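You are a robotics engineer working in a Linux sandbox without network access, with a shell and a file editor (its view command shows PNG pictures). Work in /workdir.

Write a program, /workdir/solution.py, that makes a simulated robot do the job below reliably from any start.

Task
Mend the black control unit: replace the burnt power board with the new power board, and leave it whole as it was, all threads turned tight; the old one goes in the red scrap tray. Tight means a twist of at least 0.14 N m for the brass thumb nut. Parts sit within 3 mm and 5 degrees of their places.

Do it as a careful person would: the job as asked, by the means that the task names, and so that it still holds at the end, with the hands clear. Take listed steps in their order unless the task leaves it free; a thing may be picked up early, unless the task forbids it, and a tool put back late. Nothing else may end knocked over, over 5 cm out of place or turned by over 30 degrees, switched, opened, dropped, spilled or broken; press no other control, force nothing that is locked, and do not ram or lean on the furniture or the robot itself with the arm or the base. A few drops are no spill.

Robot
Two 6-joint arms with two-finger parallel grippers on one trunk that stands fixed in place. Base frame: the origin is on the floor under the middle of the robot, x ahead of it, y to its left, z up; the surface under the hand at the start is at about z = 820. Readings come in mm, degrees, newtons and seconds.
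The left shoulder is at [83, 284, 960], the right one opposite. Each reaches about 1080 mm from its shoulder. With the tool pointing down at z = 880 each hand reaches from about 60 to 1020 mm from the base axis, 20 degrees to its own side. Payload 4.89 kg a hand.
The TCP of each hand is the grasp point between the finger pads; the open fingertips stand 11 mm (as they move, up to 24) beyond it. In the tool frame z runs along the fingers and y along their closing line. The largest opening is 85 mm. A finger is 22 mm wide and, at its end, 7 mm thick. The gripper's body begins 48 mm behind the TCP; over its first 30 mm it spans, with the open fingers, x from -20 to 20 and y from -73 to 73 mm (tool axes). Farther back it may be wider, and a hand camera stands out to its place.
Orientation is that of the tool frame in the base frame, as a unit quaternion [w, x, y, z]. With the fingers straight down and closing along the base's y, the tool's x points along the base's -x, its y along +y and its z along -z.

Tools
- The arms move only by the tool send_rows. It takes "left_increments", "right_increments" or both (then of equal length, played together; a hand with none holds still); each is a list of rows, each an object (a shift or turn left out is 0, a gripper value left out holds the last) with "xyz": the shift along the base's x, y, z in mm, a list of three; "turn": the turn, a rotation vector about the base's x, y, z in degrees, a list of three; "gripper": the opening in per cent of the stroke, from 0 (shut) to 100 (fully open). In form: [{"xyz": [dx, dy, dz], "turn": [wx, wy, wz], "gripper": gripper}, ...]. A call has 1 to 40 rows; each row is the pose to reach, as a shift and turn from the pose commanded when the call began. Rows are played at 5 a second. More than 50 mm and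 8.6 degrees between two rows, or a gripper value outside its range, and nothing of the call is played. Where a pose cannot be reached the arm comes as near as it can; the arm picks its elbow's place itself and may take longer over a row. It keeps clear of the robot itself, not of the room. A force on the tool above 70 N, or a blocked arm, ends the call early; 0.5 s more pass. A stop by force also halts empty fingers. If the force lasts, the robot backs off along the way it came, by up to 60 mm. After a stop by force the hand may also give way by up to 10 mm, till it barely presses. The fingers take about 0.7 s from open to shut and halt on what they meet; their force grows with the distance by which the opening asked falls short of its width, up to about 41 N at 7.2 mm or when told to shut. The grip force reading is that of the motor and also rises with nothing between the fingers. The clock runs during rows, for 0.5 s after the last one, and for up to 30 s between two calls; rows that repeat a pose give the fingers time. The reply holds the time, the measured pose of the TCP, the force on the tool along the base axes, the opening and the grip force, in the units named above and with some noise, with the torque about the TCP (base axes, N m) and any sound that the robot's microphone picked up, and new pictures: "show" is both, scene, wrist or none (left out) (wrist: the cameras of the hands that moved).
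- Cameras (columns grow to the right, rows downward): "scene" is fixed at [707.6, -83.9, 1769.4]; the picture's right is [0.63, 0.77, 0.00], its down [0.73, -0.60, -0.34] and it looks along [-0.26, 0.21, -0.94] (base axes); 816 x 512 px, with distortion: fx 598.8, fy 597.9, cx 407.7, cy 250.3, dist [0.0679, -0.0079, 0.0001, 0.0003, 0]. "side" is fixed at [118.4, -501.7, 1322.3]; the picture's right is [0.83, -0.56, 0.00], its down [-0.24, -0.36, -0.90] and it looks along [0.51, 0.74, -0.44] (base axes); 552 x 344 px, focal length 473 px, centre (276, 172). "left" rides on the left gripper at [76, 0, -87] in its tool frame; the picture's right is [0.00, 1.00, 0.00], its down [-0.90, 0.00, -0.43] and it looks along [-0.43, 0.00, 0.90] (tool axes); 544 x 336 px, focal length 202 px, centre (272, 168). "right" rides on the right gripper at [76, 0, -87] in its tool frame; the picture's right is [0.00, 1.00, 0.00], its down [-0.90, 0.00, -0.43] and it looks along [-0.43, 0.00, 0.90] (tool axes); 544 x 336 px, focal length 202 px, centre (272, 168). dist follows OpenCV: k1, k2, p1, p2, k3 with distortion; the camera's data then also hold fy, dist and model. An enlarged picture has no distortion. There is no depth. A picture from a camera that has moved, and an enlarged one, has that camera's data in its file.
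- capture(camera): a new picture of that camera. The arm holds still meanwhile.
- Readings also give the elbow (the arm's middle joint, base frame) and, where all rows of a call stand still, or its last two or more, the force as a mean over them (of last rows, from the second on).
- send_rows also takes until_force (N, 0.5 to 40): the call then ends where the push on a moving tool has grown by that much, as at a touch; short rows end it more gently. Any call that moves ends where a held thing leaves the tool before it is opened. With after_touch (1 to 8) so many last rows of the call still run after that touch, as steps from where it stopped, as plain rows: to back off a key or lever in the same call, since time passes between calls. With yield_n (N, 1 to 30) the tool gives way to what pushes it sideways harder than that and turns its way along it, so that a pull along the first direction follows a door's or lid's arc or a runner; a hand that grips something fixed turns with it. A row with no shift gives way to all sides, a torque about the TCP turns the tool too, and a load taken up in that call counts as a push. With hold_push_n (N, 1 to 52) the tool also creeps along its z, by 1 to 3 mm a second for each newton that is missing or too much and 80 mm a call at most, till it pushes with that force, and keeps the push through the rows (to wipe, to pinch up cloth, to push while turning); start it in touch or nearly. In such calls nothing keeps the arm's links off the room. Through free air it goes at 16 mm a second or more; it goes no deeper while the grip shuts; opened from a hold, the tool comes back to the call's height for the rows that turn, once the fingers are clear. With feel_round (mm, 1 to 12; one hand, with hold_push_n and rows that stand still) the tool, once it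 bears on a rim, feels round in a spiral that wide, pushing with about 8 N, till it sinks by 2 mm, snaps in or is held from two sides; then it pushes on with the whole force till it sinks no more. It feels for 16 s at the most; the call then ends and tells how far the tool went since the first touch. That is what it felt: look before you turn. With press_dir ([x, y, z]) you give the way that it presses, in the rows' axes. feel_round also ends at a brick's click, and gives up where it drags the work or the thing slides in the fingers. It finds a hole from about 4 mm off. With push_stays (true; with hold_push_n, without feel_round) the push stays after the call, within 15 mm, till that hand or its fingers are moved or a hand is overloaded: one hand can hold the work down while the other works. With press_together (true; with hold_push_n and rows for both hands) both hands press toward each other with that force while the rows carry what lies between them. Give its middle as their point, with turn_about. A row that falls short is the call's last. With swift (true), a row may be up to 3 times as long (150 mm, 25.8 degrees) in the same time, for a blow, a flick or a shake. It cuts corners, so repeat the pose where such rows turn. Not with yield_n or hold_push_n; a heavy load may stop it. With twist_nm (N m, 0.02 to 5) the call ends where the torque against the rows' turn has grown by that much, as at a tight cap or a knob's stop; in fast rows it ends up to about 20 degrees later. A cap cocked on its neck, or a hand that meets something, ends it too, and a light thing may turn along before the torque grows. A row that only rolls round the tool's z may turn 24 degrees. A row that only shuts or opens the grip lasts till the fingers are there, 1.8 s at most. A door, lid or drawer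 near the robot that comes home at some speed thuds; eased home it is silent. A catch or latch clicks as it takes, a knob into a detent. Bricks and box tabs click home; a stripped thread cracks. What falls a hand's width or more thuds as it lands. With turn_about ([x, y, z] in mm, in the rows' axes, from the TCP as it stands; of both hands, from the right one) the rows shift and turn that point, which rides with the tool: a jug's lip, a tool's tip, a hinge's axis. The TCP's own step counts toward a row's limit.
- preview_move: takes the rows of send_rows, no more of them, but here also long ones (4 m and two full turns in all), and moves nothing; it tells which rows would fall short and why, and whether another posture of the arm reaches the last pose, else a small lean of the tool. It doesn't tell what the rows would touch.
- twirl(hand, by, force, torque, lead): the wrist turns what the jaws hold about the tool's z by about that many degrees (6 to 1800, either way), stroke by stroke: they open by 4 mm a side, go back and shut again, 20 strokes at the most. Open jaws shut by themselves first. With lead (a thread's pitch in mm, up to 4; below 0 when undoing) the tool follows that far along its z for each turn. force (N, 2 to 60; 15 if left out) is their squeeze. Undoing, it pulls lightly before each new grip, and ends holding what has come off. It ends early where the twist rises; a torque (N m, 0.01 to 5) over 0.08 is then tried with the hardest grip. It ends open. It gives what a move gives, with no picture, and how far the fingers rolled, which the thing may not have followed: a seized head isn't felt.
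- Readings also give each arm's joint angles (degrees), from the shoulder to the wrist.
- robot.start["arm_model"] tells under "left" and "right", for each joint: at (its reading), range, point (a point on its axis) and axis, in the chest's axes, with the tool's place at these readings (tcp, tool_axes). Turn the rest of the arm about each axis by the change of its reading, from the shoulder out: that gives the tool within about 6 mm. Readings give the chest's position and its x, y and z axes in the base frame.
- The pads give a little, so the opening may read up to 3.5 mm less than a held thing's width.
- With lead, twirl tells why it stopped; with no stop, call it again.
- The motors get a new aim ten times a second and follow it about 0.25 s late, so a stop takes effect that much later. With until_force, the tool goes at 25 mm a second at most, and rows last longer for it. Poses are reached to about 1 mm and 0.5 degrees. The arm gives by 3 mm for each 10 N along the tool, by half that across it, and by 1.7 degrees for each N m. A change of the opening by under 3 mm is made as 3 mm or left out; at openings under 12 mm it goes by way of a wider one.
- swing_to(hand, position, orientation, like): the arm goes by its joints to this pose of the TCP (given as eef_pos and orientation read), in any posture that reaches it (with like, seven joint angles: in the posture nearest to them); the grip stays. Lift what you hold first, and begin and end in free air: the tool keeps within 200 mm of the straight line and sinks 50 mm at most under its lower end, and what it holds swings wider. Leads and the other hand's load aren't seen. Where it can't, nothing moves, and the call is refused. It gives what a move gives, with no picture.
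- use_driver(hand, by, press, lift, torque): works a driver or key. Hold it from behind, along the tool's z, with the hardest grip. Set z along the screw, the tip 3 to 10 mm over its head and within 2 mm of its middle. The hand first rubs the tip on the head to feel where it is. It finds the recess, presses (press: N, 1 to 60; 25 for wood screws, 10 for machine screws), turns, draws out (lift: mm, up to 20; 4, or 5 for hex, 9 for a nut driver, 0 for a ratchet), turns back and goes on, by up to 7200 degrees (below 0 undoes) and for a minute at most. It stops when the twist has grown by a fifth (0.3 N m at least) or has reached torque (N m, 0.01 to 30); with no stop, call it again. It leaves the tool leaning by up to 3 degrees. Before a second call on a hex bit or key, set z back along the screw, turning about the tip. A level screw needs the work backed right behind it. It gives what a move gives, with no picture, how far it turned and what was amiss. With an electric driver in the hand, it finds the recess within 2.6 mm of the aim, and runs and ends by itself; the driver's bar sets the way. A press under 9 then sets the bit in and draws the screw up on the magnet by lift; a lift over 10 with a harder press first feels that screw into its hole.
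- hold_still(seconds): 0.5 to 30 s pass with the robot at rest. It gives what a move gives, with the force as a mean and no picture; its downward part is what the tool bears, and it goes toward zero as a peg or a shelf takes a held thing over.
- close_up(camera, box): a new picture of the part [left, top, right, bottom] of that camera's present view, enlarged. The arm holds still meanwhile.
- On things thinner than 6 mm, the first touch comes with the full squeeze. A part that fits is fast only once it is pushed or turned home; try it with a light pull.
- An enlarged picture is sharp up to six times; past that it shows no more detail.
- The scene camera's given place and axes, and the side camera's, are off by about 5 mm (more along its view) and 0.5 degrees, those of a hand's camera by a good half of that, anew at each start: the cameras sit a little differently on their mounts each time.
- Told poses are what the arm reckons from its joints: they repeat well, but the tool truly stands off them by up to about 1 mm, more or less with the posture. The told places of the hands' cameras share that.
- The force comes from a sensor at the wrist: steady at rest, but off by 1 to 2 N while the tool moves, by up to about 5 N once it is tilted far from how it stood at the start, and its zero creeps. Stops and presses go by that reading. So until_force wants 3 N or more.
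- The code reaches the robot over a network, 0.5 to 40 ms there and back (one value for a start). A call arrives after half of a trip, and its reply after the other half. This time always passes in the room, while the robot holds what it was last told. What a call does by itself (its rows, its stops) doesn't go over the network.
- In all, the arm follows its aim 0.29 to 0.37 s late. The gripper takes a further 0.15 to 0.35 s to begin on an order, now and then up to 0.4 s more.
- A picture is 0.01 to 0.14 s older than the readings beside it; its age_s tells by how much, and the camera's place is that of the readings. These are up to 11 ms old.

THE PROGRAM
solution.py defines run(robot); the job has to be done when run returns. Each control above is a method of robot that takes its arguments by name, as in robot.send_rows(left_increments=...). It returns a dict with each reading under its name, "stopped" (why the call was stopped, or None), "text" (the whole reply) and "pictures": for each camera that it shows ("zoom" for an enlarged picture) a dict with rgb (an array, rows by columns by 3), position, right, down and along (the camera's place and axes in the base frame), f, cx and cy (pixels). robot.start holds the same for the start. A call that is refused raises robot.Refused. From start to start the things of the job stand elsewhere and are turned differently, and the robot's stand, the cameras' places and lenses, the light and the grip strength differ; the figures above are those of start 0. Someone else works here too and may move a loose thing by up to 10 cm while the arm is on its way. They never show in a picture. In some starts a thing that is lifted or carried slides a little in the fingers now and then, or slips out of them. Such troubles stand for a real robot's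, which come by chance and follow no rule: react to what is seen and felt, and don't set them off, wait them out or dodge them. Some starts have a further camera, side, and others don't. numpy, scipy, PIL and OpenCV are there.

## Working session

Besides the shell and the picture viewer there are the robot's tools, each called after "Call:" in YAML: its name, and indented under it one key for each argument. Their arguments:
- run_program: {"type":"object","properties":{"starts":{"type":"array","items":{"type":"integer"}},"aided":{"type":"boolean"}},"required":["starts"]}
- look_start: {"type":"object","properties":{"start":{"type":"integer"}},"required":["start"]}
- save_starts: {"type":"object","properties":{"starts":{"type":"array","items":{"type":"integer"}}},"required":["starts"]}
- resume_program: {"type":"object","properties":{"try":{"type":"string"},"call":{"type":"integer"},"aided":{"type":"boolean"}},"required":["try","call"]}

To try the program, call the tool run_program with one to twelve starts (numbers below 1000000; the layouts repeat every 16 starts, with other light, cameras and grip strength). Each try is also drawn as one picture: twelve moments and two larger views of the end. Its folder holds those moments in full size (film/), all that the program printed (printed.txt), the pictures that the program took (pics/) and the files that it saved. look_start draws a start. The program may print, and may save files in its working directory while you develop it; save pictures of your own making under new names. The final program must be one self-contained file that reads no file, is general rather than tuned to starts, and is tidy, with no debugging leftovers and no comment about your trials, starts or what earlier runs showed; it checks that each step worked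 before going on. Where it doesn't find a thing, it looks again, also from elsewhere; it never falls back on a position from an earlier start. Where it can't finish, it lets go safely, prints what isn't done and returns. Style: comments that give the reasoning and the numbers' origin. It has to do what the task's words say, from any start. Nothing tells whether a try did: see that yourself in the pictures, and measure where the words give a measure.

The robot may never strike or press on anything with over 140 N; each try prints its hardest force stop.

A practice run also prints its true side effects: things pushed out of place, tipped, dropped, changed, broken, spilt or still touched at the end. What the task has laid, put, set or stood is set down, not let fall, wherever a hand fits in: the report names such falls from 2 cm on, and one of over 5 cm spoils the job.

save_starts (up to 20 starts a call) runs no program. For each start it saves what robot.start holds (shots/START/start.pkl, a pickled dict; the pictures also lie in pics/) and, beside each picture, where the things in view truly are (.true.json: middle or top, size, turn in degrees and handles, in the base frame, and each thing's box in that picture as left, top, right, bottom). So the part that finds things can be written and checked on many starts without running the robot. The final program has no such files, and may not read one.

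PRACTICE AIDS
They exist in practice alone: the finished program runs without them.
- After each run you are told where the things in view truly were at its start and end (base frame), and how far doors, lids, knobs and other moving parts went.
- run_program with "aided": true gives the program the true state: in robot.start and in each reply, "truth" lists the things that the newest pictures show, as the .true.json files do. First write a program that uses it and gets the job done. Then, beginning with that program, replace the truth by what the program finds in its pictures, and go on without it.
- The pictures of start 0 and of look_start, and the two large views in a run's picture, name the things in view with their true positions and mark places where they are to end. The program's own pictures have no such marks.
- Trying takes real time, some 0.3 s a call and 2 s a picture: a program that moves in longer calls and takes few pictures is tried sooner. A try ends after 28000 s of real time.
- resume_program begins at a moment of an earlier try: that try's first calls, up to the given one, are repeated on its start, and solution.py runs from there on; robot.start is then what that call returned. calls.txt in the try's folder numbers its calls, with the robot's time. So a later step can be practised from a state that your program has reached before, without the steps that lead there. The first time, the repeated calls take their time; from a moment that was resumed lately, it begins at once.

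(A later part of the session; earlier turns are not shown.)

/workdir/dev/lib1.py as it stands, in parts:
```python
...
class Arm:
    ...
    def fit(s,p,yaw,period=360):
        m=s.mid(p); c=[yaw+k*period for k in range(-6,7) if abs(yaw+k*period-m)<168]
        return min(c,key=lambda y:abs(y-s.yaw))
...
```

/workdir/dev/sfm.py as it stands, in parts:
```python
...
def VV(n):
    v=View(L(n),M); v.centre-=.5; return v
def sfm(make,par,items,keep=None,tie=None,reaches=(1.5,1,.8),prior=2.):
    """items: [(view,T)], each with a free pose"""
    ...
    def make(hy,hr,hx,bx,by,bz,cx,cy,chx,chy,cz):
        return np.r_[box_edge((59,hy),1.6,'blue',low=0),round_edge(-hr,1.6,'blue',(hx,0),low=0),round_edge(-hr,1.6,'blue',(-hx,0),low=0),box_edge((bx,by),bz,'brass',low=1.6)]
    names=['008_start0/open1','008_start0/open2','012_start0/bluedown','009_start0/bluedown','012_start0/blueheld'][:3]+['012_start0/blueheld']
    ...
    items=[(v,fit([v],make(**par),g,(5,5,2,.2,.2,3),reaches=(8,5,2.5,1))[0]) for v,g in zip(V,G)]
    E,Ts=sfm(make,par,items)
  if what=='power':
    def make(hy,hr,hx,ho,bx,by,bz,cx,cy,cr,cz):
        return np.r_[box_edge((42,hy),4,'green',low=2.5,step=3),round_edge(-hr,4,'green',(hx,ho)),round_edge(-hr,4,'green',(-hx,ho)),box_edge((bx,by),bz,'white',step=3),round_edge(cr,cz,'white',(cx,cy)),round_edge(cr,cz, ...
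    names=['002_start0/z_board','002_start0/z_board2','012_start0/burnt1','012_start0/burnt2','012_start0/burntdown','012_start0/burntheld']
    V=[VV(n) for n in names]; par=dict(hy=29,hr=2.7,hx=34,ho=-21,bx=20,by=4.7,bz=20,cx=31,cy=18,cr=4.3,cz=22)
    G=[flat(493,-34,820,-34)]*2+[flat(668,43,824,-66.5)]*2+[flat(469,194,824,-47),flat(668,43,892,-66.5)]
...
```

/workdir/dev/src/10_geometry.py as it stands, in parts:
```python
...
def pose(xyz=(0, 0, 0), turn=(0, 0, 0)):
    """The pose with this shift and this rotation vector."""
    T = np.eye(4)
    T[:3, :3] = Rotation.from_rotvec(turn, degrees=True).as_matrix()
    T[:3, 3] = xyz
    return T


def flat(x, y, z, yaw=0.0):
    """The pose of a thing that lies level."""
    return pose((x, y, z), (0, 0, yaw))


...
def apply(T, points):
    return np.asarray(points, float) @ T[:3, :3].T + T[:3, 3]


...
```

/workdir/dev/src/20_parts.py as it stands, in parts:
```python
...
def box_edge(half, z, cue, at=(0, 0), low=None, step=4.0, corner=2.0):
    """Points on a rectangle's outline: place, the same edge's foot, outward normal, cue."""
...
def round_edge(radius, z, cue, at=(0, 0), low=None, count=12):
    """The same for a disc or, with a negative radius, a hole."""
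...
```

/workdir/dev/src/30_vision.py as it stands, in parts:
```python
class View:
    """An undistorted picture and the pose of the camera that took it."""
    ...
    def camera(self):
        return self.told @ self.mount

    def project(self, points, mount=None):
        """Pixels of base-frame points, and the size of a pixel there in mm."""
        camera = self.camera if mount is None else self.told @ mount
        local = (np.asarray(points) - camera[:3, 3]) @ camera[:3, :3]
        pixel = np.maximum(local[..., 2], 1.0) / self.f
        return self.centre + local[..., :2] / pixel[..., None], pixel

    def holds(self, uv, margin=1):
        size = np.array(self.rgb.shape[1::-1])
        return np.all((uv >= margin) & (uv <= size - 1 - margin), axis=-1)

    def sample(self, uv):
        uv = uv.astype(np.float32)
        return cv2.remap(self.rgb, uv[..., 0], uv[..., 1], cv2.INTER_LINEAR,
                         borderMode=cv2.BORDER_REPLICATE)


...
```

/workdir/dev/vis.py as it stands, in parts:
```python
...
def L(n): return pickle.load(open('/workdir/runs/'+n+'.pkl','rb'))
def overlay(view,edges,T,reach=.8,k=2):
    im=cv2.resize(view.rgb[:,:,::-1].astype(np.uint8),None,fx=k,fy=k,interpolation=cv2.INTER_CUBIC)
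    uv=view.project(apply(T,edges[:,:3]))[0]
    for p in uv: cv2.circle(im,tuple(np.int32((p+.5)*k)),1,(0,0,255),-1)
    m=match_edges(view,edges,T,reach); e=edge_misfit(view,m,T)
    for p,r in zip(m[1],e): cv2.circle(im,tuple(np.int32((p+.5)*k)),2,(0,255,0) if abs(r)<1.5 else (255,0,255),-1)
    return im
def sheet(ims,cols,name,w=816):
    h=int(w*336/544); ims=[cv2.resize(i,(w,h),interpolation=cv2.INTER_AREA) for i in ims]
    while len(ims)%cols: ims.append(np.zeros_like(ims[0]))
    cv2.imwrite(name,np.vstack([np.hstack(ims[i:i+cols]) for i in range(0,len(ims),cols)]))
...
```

View /workdir/dev/a.png

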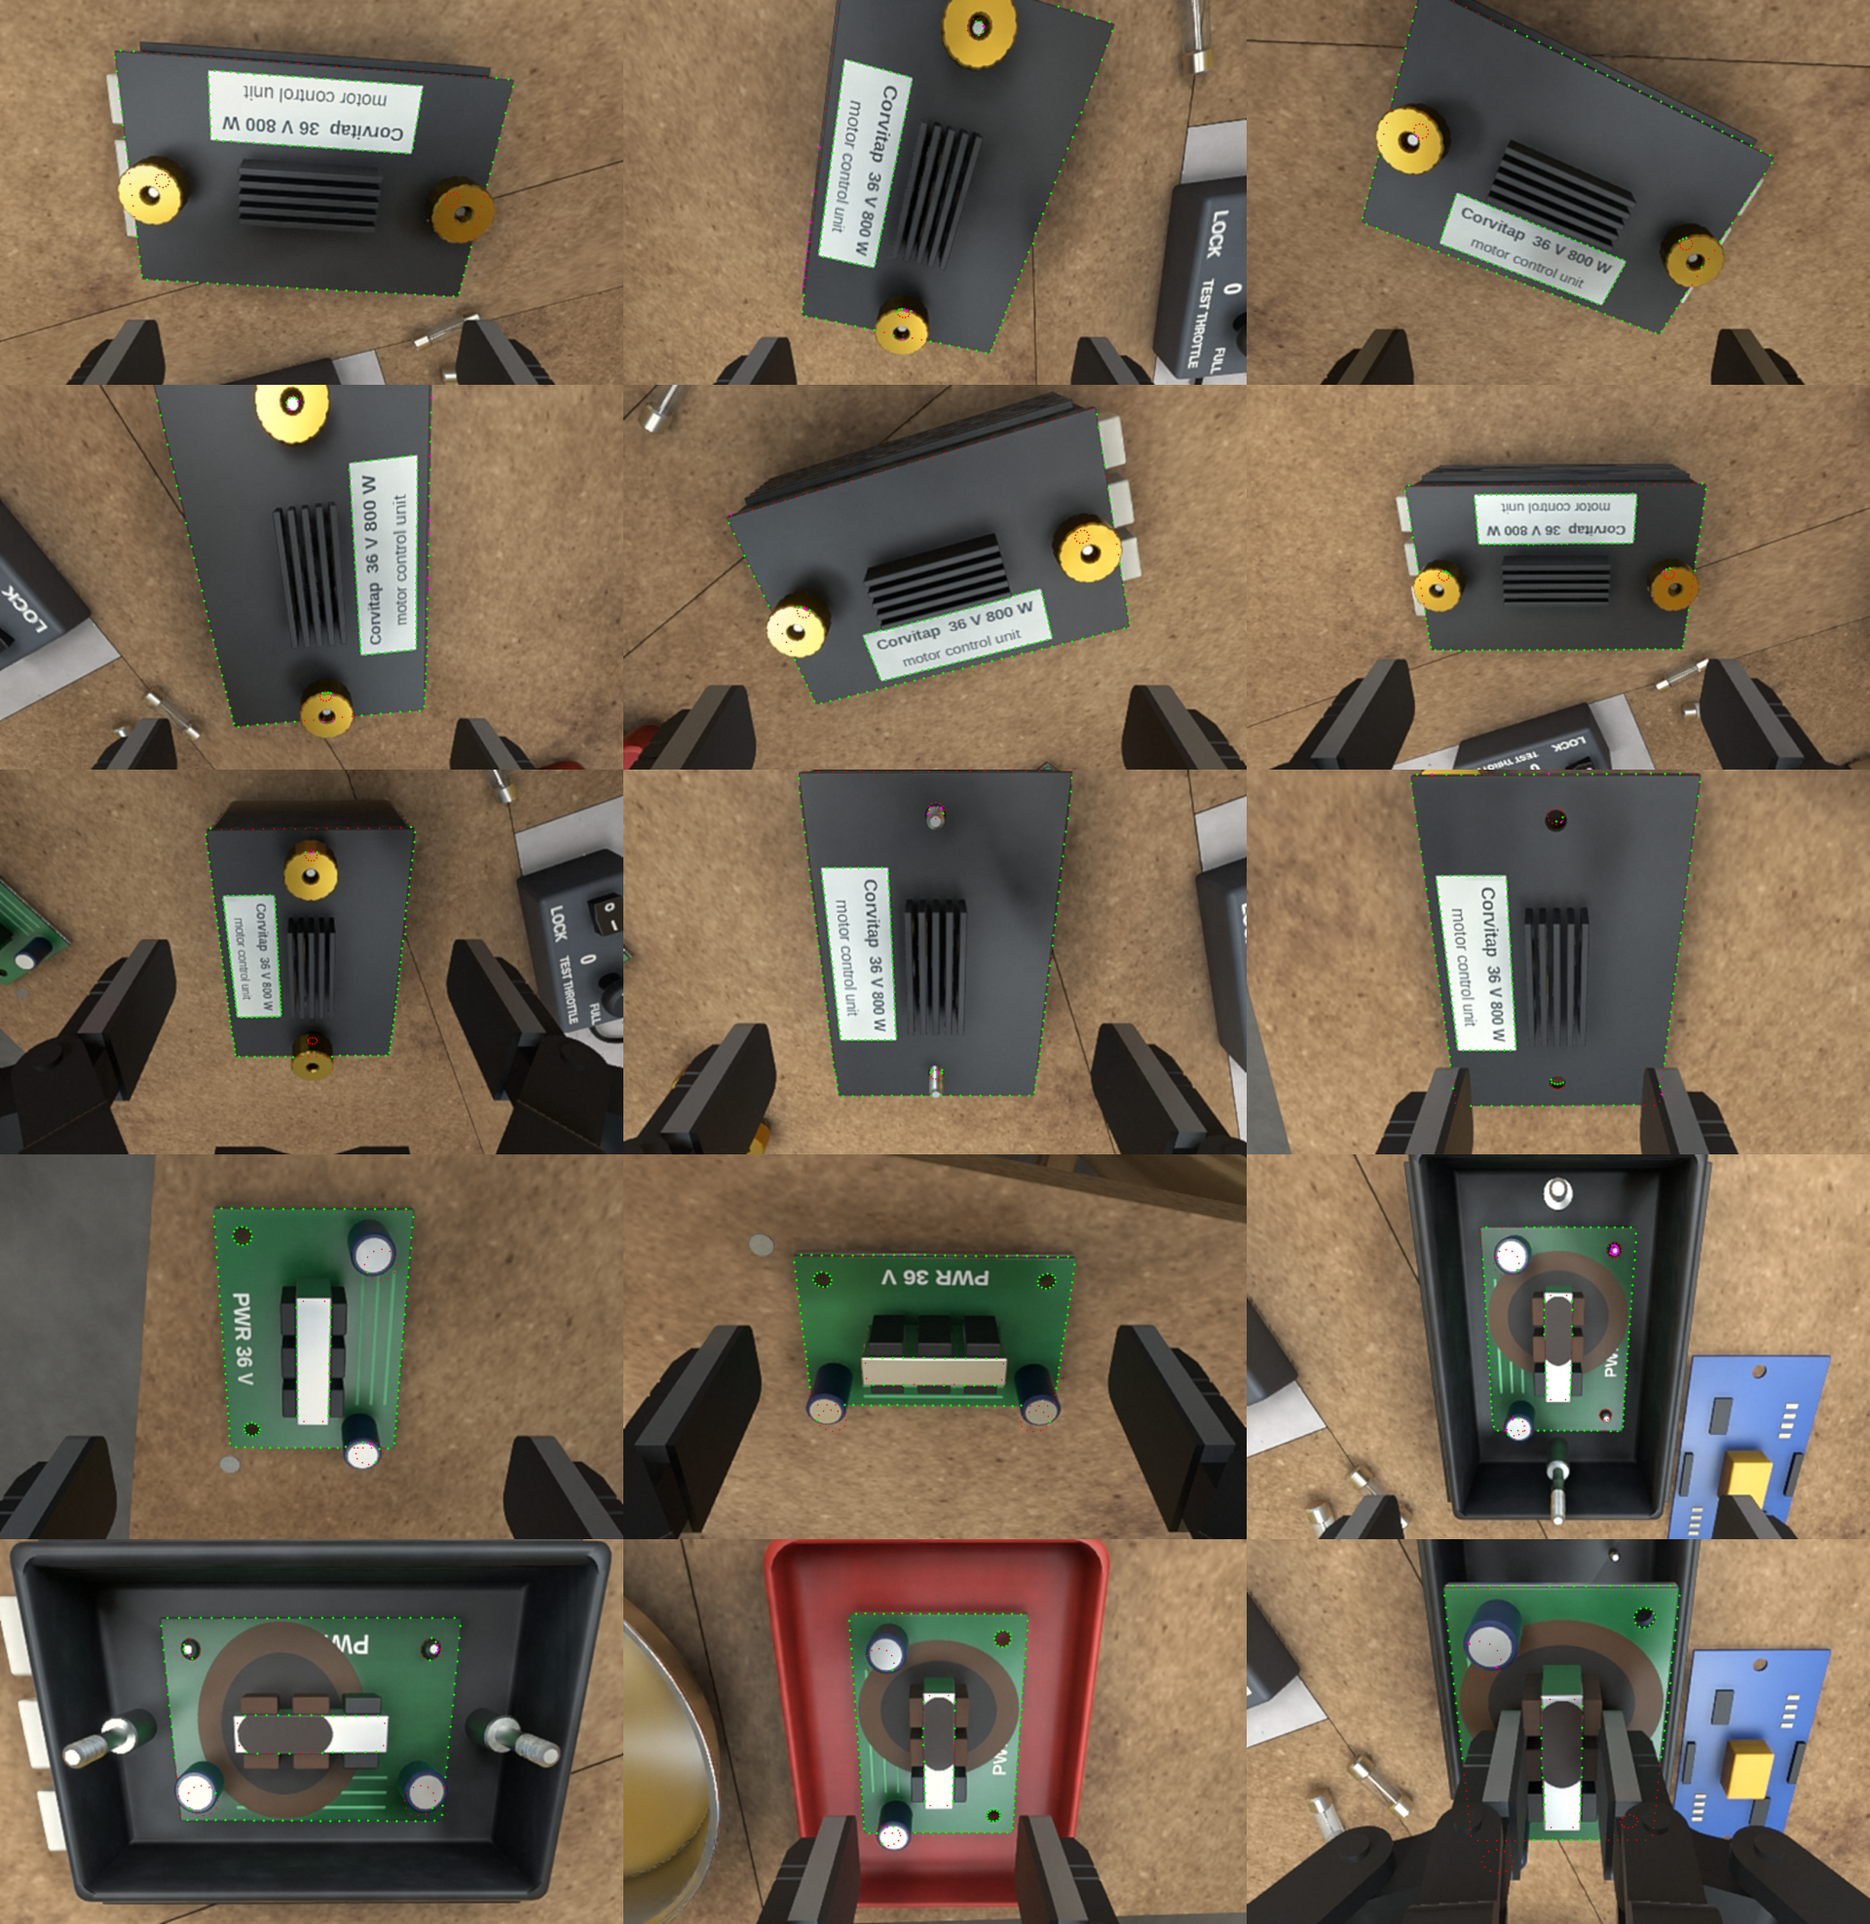

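```bash
cd /workdir; python - <<'EOF'
s=open('dev/sfm.py').read()
s=s.replace("box_edge((59,hy),1.6,'blue',low=0)","box_edge((59,hy),1.6,'blue',low=0,step=4.15)").replace("box_edge((bx,by),bz,'brass',low=1.6)","box_edge((bx,by),bz,'brass',low=1.6,step=4.1)")
s=s.replace("bx=20,by=4.7,bz=20,cx=31,cy=18,cr=4.3,cz=22","bx=21.5,by=5,bz=20,cx=32,cy=16,cr=4.5,cz=21").replace("box_edge((bx,by),bz,'white',step=3)","box_edge((bx,by),bz,'white',step=5.2)")
s=s.replace("    E,Ts=sfm(make,par,items)\n  sheet","""    E,Ts=sfm(make,par,items,reaches=(3,2,1.5,1))
  if what=='case':
    def make(hy,hz,sx,sr,sz,px,py,pz,pr,cr,cz):
        return np.r_[box_edge((65,hy),hz,'dark',corner=6,step=4.1),*[round_edge(sr,sz,'white',(s*sx,0)) for s in (1,-1)],*[round_edge(pr,pz,'white',(s*px,py),count=8) for s in (1,-1)],*[round_edge(cr,cz,'white',(s*sx,0)) for s in (1,-1)]]
    names=['008_start0/open1','008_start0/open2']+['012_start0/'+n for n in ('burnt1','burnt2','empty1','empty2','empty3')]
    V=[VV(n) for n in names]; par=dict(hy=42,hz=43.5,sx=52,sr=1.6,sz=60,px=34,py=-21,pz=12,pr=1,cr=4.5,cz=27)
    G=[flat(668.3,42.5,820,-66.5)]*7
    def keep(E,c,v):
        inc=np.sum((E[:,:3]-c)*E[:,6:9],1)/c[2]
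        return (E[:,9]>0)|(inc>np.where((abs(E[:,7])>.5),.25,.03))
    items=[(v,fit([v],make(**par)[keep(make(**par),inv(g)[:3]@v.camera[:,3],v)],g,(2,2,.2,.02,.02,1),reaches=(2.5,1))[0]) for v,g in zip(V,G)]
    E,Ts=sfm(make,par,items,keep)
  sheet""")
open('dev/sfm.py','w').write(s)
EOF
python dev/sfm.py blue; cp dev/a.png dev/b.png; python dev/sfm.py power;python dev/sfm.py case; python -c "
import cv2,numpy as np; cv2.imwrite('dev/a.png',np.vstack([cv2.imread('dev/b.png'),cv2.imread('dev/a.png')]))"
```

```text
{'hy': 29.0, 'hr': 2.7, 'hx': 34.0, 'ho': -21.0, 'bx': 21.5, 'by': 5.0, 'bz': 20.0, 'cx': 32.0, 'cy': 16.0, 'cr': 4.5, 'cz': 21.0} med 0.203
    [494.42 -34.85 819.6  -34.57   0.02  -0.04]
    [493.95 -33.67 820.28 -34.61  -0.25   0.02]
    [668.07  42.95 823.97 -66.6    0.03   0.06]
    [668.48  43.15 823.61 -66.52  -0.02   0.07]
    [468.11 193.46 823.4  -47.19   0.02  -0.  ]
    [667.32  42.7  893.4  -66.53  -0.04  -0.23]
{'hy': 42.81, 'hz': 42.51, 'sx': 51.95, 'sr': 1.59, 'sz': 60.33, 'px': 33.9, 'py': -20.95, 'pz': 13.66, 'pr': 1.07, 'cr': 4.58, 'cz': 27.14} med 0.116
    [669.14  41.   818.74 -66.39   0.08  -1.21]
    [667.96  43.06 820.29 -66.42  -0.02  -0.02]
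    [668.3   42.64 820.52 -66.4    0.03  -0.1 ]
    [668.38  43.06 820.37 -66.4    0.02  -0.03]
    [668.09  42.51 820.23 -66.36   0.01  -0.08]
    [668.21  43.04 820.28 -66.4    0.03  -0.08]
    [668.24  42.82 820.3  -66.39  -0.34   0.05]Traceback (most recent call last):
  File "/workdir/dev/sfm.py", line 45, in <module>
    E,Ts=sfm(make,par,items)
         ~~~^^^^^^^^^^^^^^^^
  File "/workdir/dev/sfm.py", line 19, in sfm
    s=least_squares(res,x,loss='cauchy',f_scale=.4); x=s.x
    return func(*args, **kwargs)
    result = trf(vector_fun.fun, vector_fun.jac, x0, f0, J0, lb, ub, ftol, xtol,
                 gtol, max_nfev, x_scale, loss_function, tr_solver,
                 tr_options.copy(), verbose, callback=callback_wrapped)
    return trf_no_bounds(
        fun, jac, x0, f0, J0, ftol, xtol, gtol, max_nfev, x_scale,
        loss_function, tr_solver, tr_options, verbose, callback=callback)
    f_new = fun(x_new)
    self._update_fun()
    ~~~~~~~~~~~~~~~~^^
    self.f = self.fun_wrapped(xp_copy(self.x))
             ~~~~~~~~~~~~~~~~^^^^^^^^^^^^^^^^^
    return np.atleast_1d(self.fun(x))
                         ~~~~~~~~^^^
    return self.f(x, *self.args, **self.kwargs)
           ~~~~~~^^^^^^^^^^^^^^^^^^^^^^^^^^^^^^
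  File "/workdir/dev/sfm.py", line 18, in res
    return np.concatenate([edge_misfit(v,(allp[k],*m[1:]),T) for (v,_),T,(k,m) in zip(items,Ts,ms)]+[(x[:n]-x0)/prior*.3,pr.ravel()*.3])
                                          ~~~~^^^
IndexError: index 248 is out of bounds for axis 0 with size 248
```

View /workdir/dev/a.png

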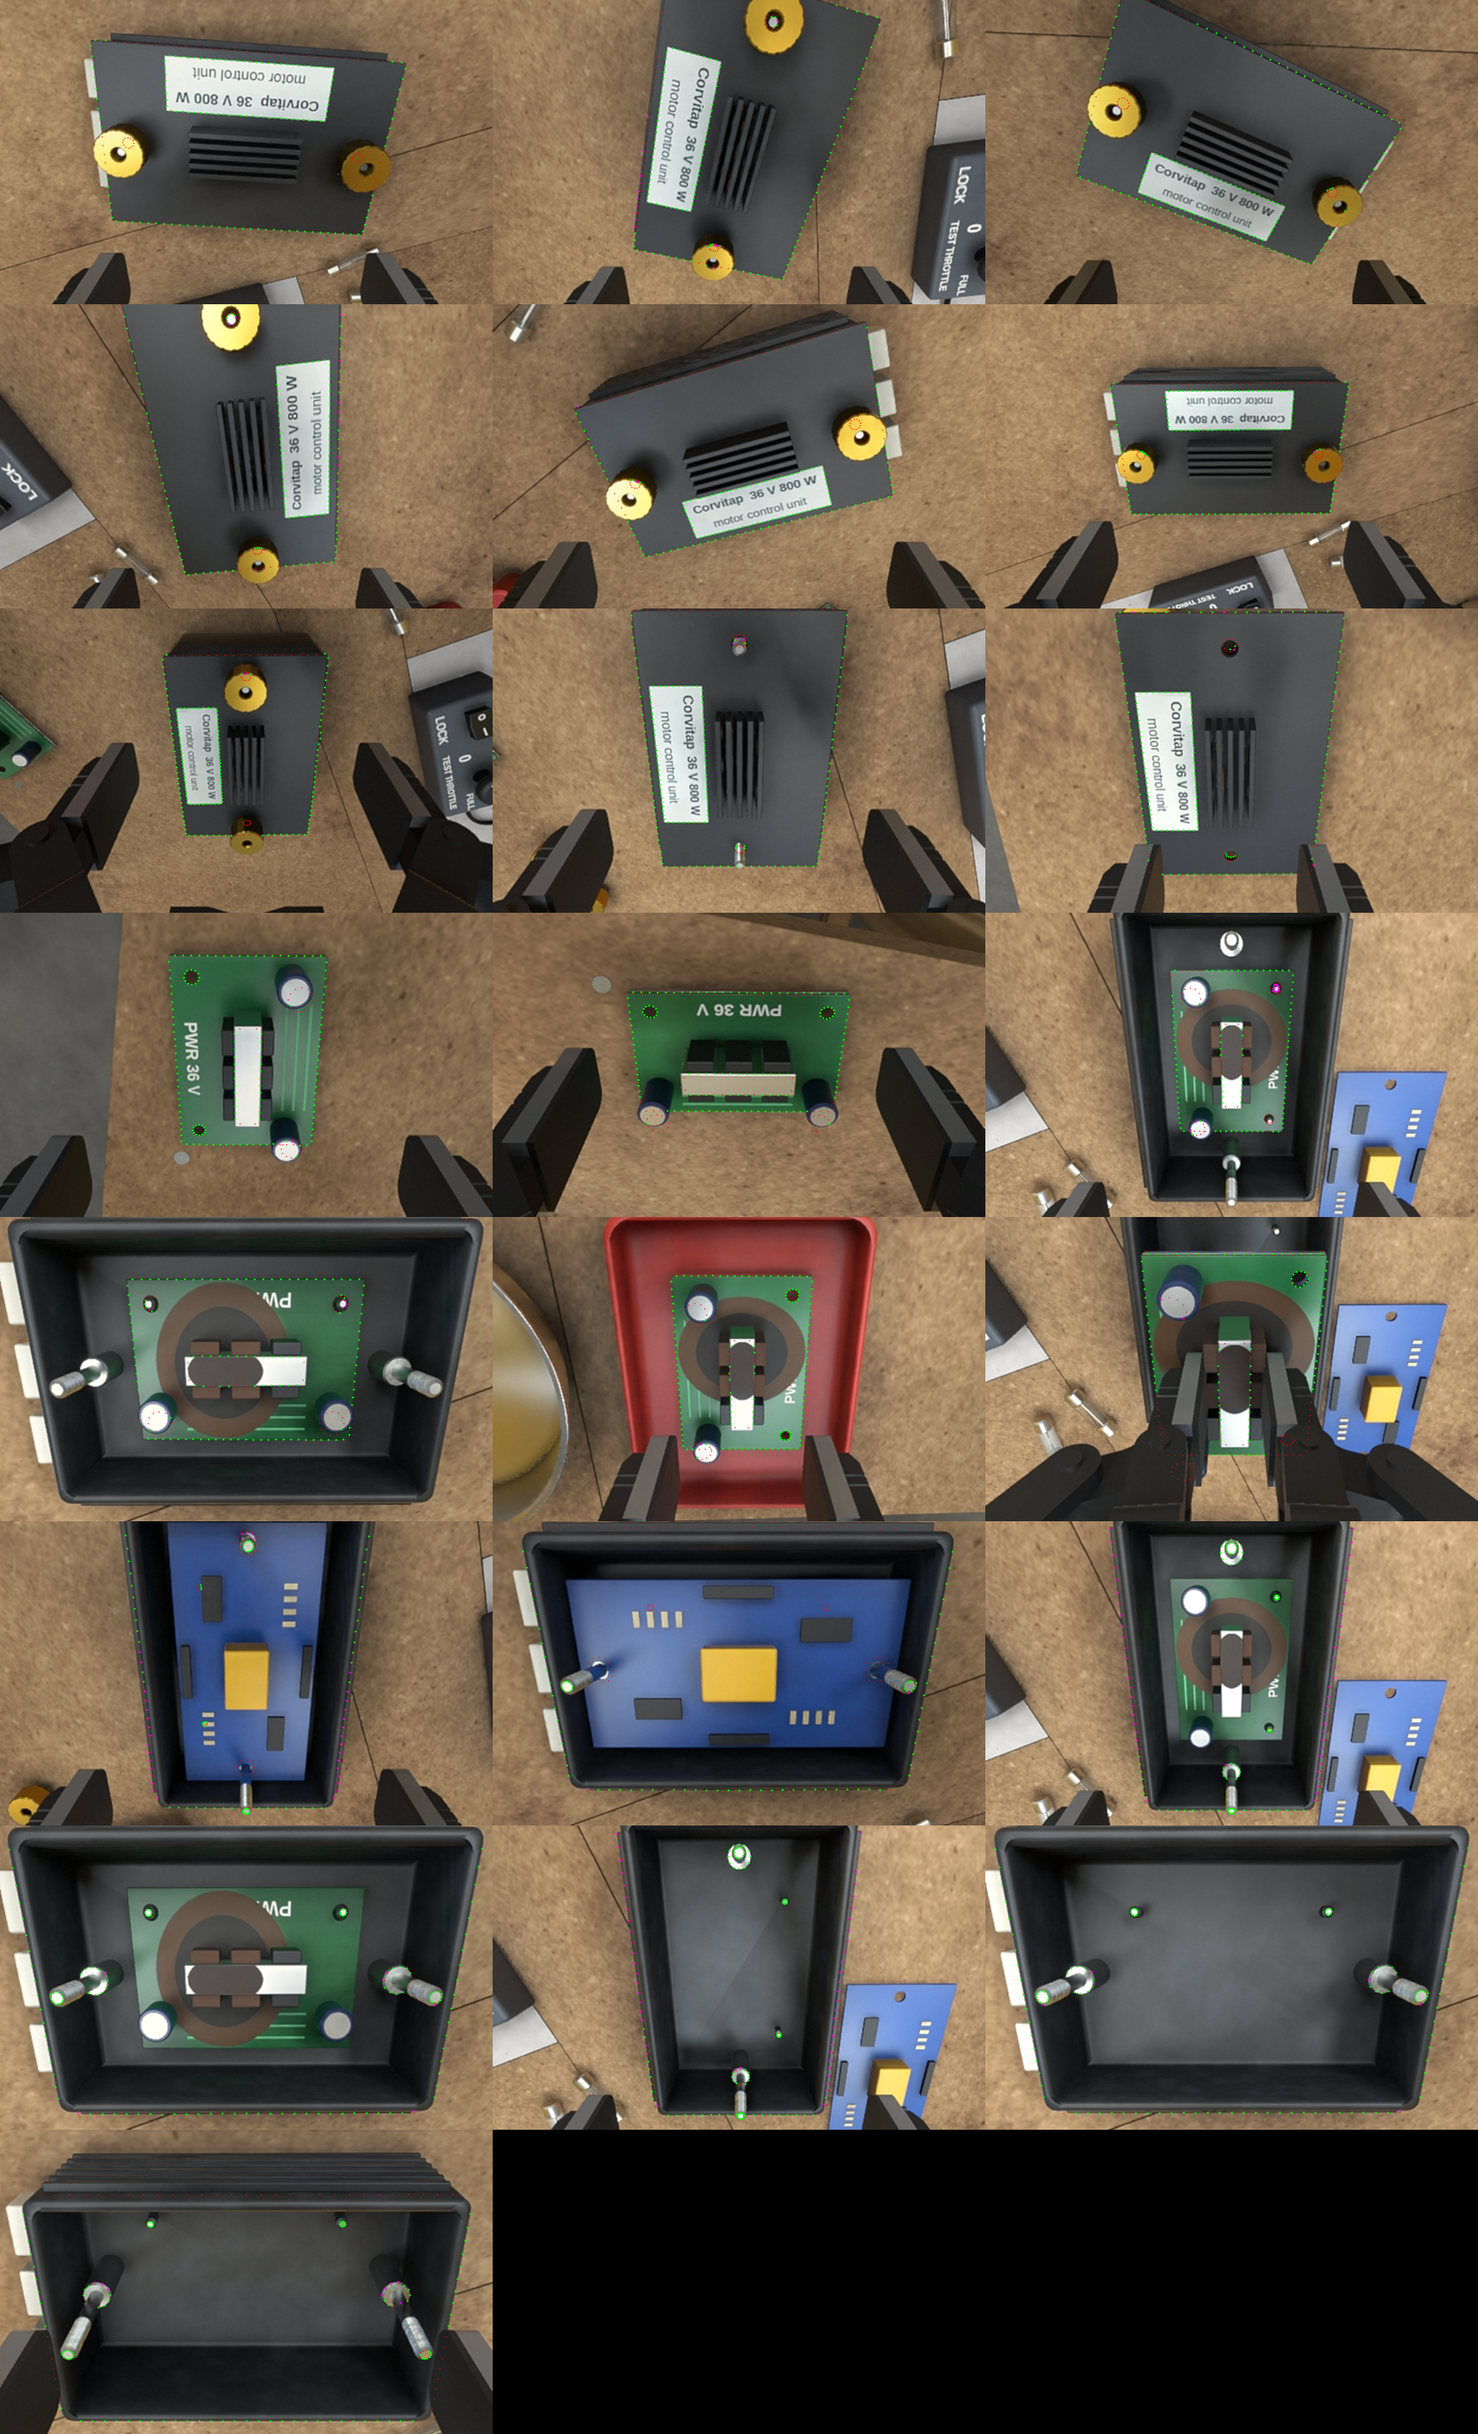

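```bash
cd /workdir; cat > dev/sfm2.py <<'EOF'
import sys; w=sys.argv[1]; sys.argv[1]='none'
exec(open('/workdir/dev/sfm.py').read().split("if __name__")[0])
def be(half,z,cue,n,at=(0,0),low=None,corner=2.,axes=(0,1),out=0):
    rows=[]
    for axis,side in itertools.product(axes,(-1,1)):
        run=half[1-axis]-corner
        for s in np.linspace(-run,run,n[1-axis]):
            p,nn=np.array([*at,z],float),np.zeros(3); p[axis]+=side*half[axis]; p[1-axis]+=s; nn[axis]=side
            rows.append([*p,*(p+nn*out)[:2],z if low is None else low,*nn,*CUES[cue]])
    return np.array(rows)
if w=='blue':
    def make(hy,hr,hx,bx,by,bz,tz):
        return np.r_[be((59,hy),tz,'blue',(28,14),low=0),round_edge(-hr,tz,'blue',(hx,0),low=0),round_edge(-hr,tz,'blue',(-hx,0),low=0),be((bx,by),bz,'brass',(8,6),low=tz)]
    names=['008_start0/open1','008_start0/open2','012_start0/bluedown','012_start0/blueheld']
    V=[VV(n) for n in names]; par=dict(hy=30,hr=3.2,hx=52,bx=13,by=9,bz=15,tz=1.6)
    G=[flat(668,43,847,-66.5)]*2+[flat(560,70,820,-66.5),flat(668,43,885,-66.5)]
    items=[(v,fit([v],make(**par),g,(5,5,2,.2,.2,3),reaches=(8,5,2.5,1))[0]) for v,g in zip(V,G)]
    E,Ts=sfm(make,par,items)
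if w=='power':
    def make(hy,hr,hx,ho,bx,by,bz,cx,cy,cr,cz):
        return np.r_[be((42,hy),4,'green',(26,18),low=2.5),round_edge(-hr,4,'green',(hx,ho)),round_edge(-hr,4,'green',(-hx,ho)),be((bx,by),bz,'white',(12,4),corner=1),round_edge(cr,cz,'white',(cx,cy)),round_edge(cr,cz,'white',(-cx,cy))]
    names=['002_start0/z_board','002_start0/z_board2','012_start0/burnt1','012_start0/burnt2','012_start0/burntdown','012_start0/burntheld']
    V=[VV(n) for n in names]; par=dict(hy=29,hr=2.7,hx=34,ho=-21,bx=21.5,by=5,bz=20,cx=32,cy=16,cr=4.5,cz=21)
    G=[flat(493,-34,820,-34)]*2+[flat(668,43,824,-66.5)]*2+[flat(469,194,824,-47),flat(668,43,892,-66.5)]
    items=[(v,fit([v],make(**par),g,(5,5,2,.2,.2,3),reaches=(8,5,2.5,1))[0]) for v,g in zip(V,G)]
    E,Ts=sfm(make,par,items,reaches=(3,2,1.5,1))
if w=='case':
    def make(hz,fo,fz,sz,pz,cz):
        return np.r_[be((65,42),hz,'dark',(0,16),corner=6,axes=(0,)),be((65,42),hz,'dark',(24,0),corner=12,axes=(1,),low=fz,out=fo),*[round_edge(1.6,sz,'white',(s*52,0)) for s in (1,-1)],*[round_edge(1.05,pz,'white',(s*34,-21),count=8) for s in (1,-1)],*[round_edge(4.55,cz,'white',(s*52,0)) for s in (1,-1)]]
    names=['008_start0/open1','008_start0/open2']+['012_start0/'+n for n in ('burnt1','burnt2','empty1','empty2','empty3')]
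    V=[VV(n) for n in names]; par=dict(hz=43,fo=3,fz=36,sz=60,pz=13.5,cz=27)
    G=[flat(668.3,42.8,820,-66.4)]*7
    def keep(E,c,v):
        inc=np.sum((E[:,:3]-c)*E[:,6:9],1)/c[2]
        return (E[:,9]>0)|(inc>.02)
    items=[(v,fit([v],make(**par)[keep(make(**par),inv(g)[:3]@v.camera[:,3],v)],g,(2,2,.2,.02,.02,1),reaches=(2.5,1))[0]) for v,g in zip(V,G)]
    E,Ts=sfm(make,par,items,keep,reaches=(2,1.5,1,.8))
if w=='nut':
    def make(r,b): return np.r_[round_edge(r,17,'brass',count=24),round_edge(-b,17,'brass')]
    names=['008_start0/cal%d'%i for i in range(5)]*2+['008_start0/nutdown0','008_start0/nutdown1','008_start0/nutheld0','008_start0/nutheld1']
    V=[VV(n) for n in names]; par=dict(r=10.2,b=3)
    C=flat(668.3,42.3,867,-66.5)
    G=[C@pose((52,0,0))]*5+[C@pose((-52,0,0))]*5+[flat(590,-90,820),flat(625,-120,820)]+[flat(*(np.array(L(n)['tcp'])-[0,0,32])) for n in names[-2:]]
    items=[(v,fit([v],make(**par),g,(3,3,.5,.02,.02,.01),reaches=(4,2.5,1))[0]) for v,g in zip(V,G)]
    E,Ts=sfm(make,par,items); print([L(n)['tcp'] for n in names[-2:]]); V=V[-6:]; Ts=Ts[-6:]
sheet([overlay(v,E,T) for v,T in zip(V,Ts)][:6],3,'dev/a.png',w=544)
EOF
for w in blue power case nut; do echo $w; python dev/sfm2.py $w; done
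```

```text
blue
{'hy': 30.04, 'hr': 3.17, 'hx': 52.09, 'bx': 12.84, 'by': 8.86, 'bz': 13.17, 'tz': 1.06} med 0.172
    [668.57  42.17 848.42 -66.28   0.19  -0.02]
    [668.01  43.11 848.44 -66.32   0.27  -0.01]
    [559.8   69.77 820.63 -66.5    0.1    0.09]
    [668.15  43.09 886.28 -66.46  -0.15  -0.48]
power
{'hy': 28.98, 'hr': 2.67, 'hx': 34.16, 'ho': -21.11, 'bx': 21.01, 'by': 4.86, 'bz': 20.66, 'cx': 33.23, 'cy': 16.13, 'cr': 4.91, 'cz': 20.23} med 0.144
    [494.42 -34.83 819.62 -34.57  -0.03  -0.02]
    [493.99 -33.63 820.2  -34.6   -0.26   0.05]
    [668.07  42.94 824.04 -66.58   0.11   0.05]
    [668.48  43.12 823.7  -66.5    0.09   0.3 ]
    [468.11 193.47 823.43 -47.18   0.07  -0.09]
    [667.33  42.68 893.39 -66.53  -0.05  -0.36]
case
{'hz': 42.64, 'fo': 3.02, 'fz': 37.67, 'sz': 60.26, 'pz': 13.1, 'cz': 27.05} med 0.103
    [668.75  42.14 820.16 -66.34   0.18  -0.12]
    [668.07  43.11 820.2  -66.41   0.04  -0.03]
    [668.23  42.68 820.37 -66.39  -0.03  -0.09]
    [668.4   43.06 820.26 -66.4    0.02  -0.03]
    [668.02  42.54 820.1  -66.36  -0.04  -0.08]
    [668.22  43.04 820.18 -66.4    0.03  -0.11]
    [668.73  43.04 820.43 -66.39   0.22   0.05]
nut
{'r': 10.04, 'b': 3.1} med 0.237
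    [688.81  -5.55 867.07 -66.5    0.05  -0.  ]
    [688.6   -5.48 867.36 -66.5    0.    -0.05]
    [688.85  -5.38 867.9  -66.5   -0.05  -0.02]
    [688.35  -5.42 866.34 -66.5    0.    -0.  ]
    [688.48  -5.74 867.09 -66.5   -0.04  -0.03]
    [647.34  87.74 870.95 -66.5    0.01   0.02]
    [647.9   89.79 866.64 -66.5    0.01   0.  ]
    [647.96  89.6  867.05 -66.5   -0.03   0.02]
    [647.9   89.09 868.32 -66.5   -0.04   0.06]
    [647.47  89.66 866.69 -66.5   -0.01   0.03]
    [589.48 -90.84 818.44  -0.    -0.02   0.04]
    [ 623.94 -120.78  818.1    -0.     -0.01   -0.  ]
    [646.16  90.19 885.36   0.06  -0.01   1.58]
    [688.48  -5.18 886.41   0.     0.04   0.07]
[[647.2, 91.3, 918.8], [689.2, -4.1, 918.4]]
```

```bash
cd /workdir; cat > dev/t2.py <<'EOF'
exec(open('/workdir/dev/vis.py').read())
import json
def undist(p):
    if 'dist' not in p: return p
    K=np.array([[p['f'],0,p['cx']],[0,p['fy'],p['cy']],[0,0,1]]); K2=K.copy(); K2[1,1]=p['f']
    return dict(p,rgb=cv2.undistort(p['rgb'],K,np.array(p['dist']),None,K2))
def truth(s):
    d={}
    for cam in ('scene','side','left','right'):
        try: t=json.load(open(f'/workdir/shots/{s}/pics/000_{cam}.true.json'))
        except Exception: continue
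        for x in t:
            if 'centre' in x: d.setdefault(x['name'],{})[tuple(x['centre'])]=x
    return {k:list(v.values()) for k,v in d.items()}
def feat(c):
    l=np.log(np.asarray(c,float)+8); return np.stack([l.mean(-1),l[...,0]-l[...,1],l[...,1]-l[...,2]],-1)
if __name__=='__main__':
  rows={}
  for s in range(16):
    d=pickle.load(open(f'shots/{s}/start.pkl','rb')); t=truth(s)
    for cam,p in d['pictures'].items():
        v=View(undist(p)); F=feat(cv2.blur(v.rgb,(3,3)))
        tan=(F[...,1]>.12)&(F[...,1]<.5)&(F[...,2]>.12)&(F[...,2]<.6)&(F[...,0]>4)
        tab=np.median(F[tan],0); rows.setdefault('table',[]).append(tab)
        seen=[x['name'] for x in json.load(open(f'/workdir/shots/{s}/pics/000_{cam}.true.json'))]
        def at(name,obj,pts):
            if obj not in t or obj not in seen: return
            for x in t[obj]:
                uv=v.project(apply(flat(*x['centre'][:2],0,x['yaw']),np.array(pts,float)))[0]
                if v.holds(uv).all(): rows.setdefault(name,[]).append(np.median(feat(v.sample(uv[None])[0]),0)-tab)
        g=lambda xs,ys,z:[(x,y,z) for x in xs for y in ys]
        at('lid','control unit lid',g((-50,-30,0,30,50),(22,32),867)); at('label','control unit lid',g((-28,-14,0,14,28),(-22,-27,-32),867))
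        at('green','new power board',g((-25,-12,0,12,25),(-20,-16,16,20),824)); at('red','red scrap tray',g((-40,0,40),(-25,0,25),824))
        at('nut','brass thumb nut',g((-5,5),(-5,5),884))
  for k,r in rows.items(): print(k,len(r)); print(np.percentile(r,[0,5,25,50,75,95,100],axis=0).T)
EOF
python dev/t2.py
```

```text
Traceback (most recent call last):
  File "/workdir/dev/t2.py", line 25, in <module>
    seen=[x['name'] for x in json.load(open(f'/workdir/shots/{s}/pics/000_{cam}.true.json'))]
          ~^^^^^^^^
TypeError: string indices must be integers, not 'str'
```

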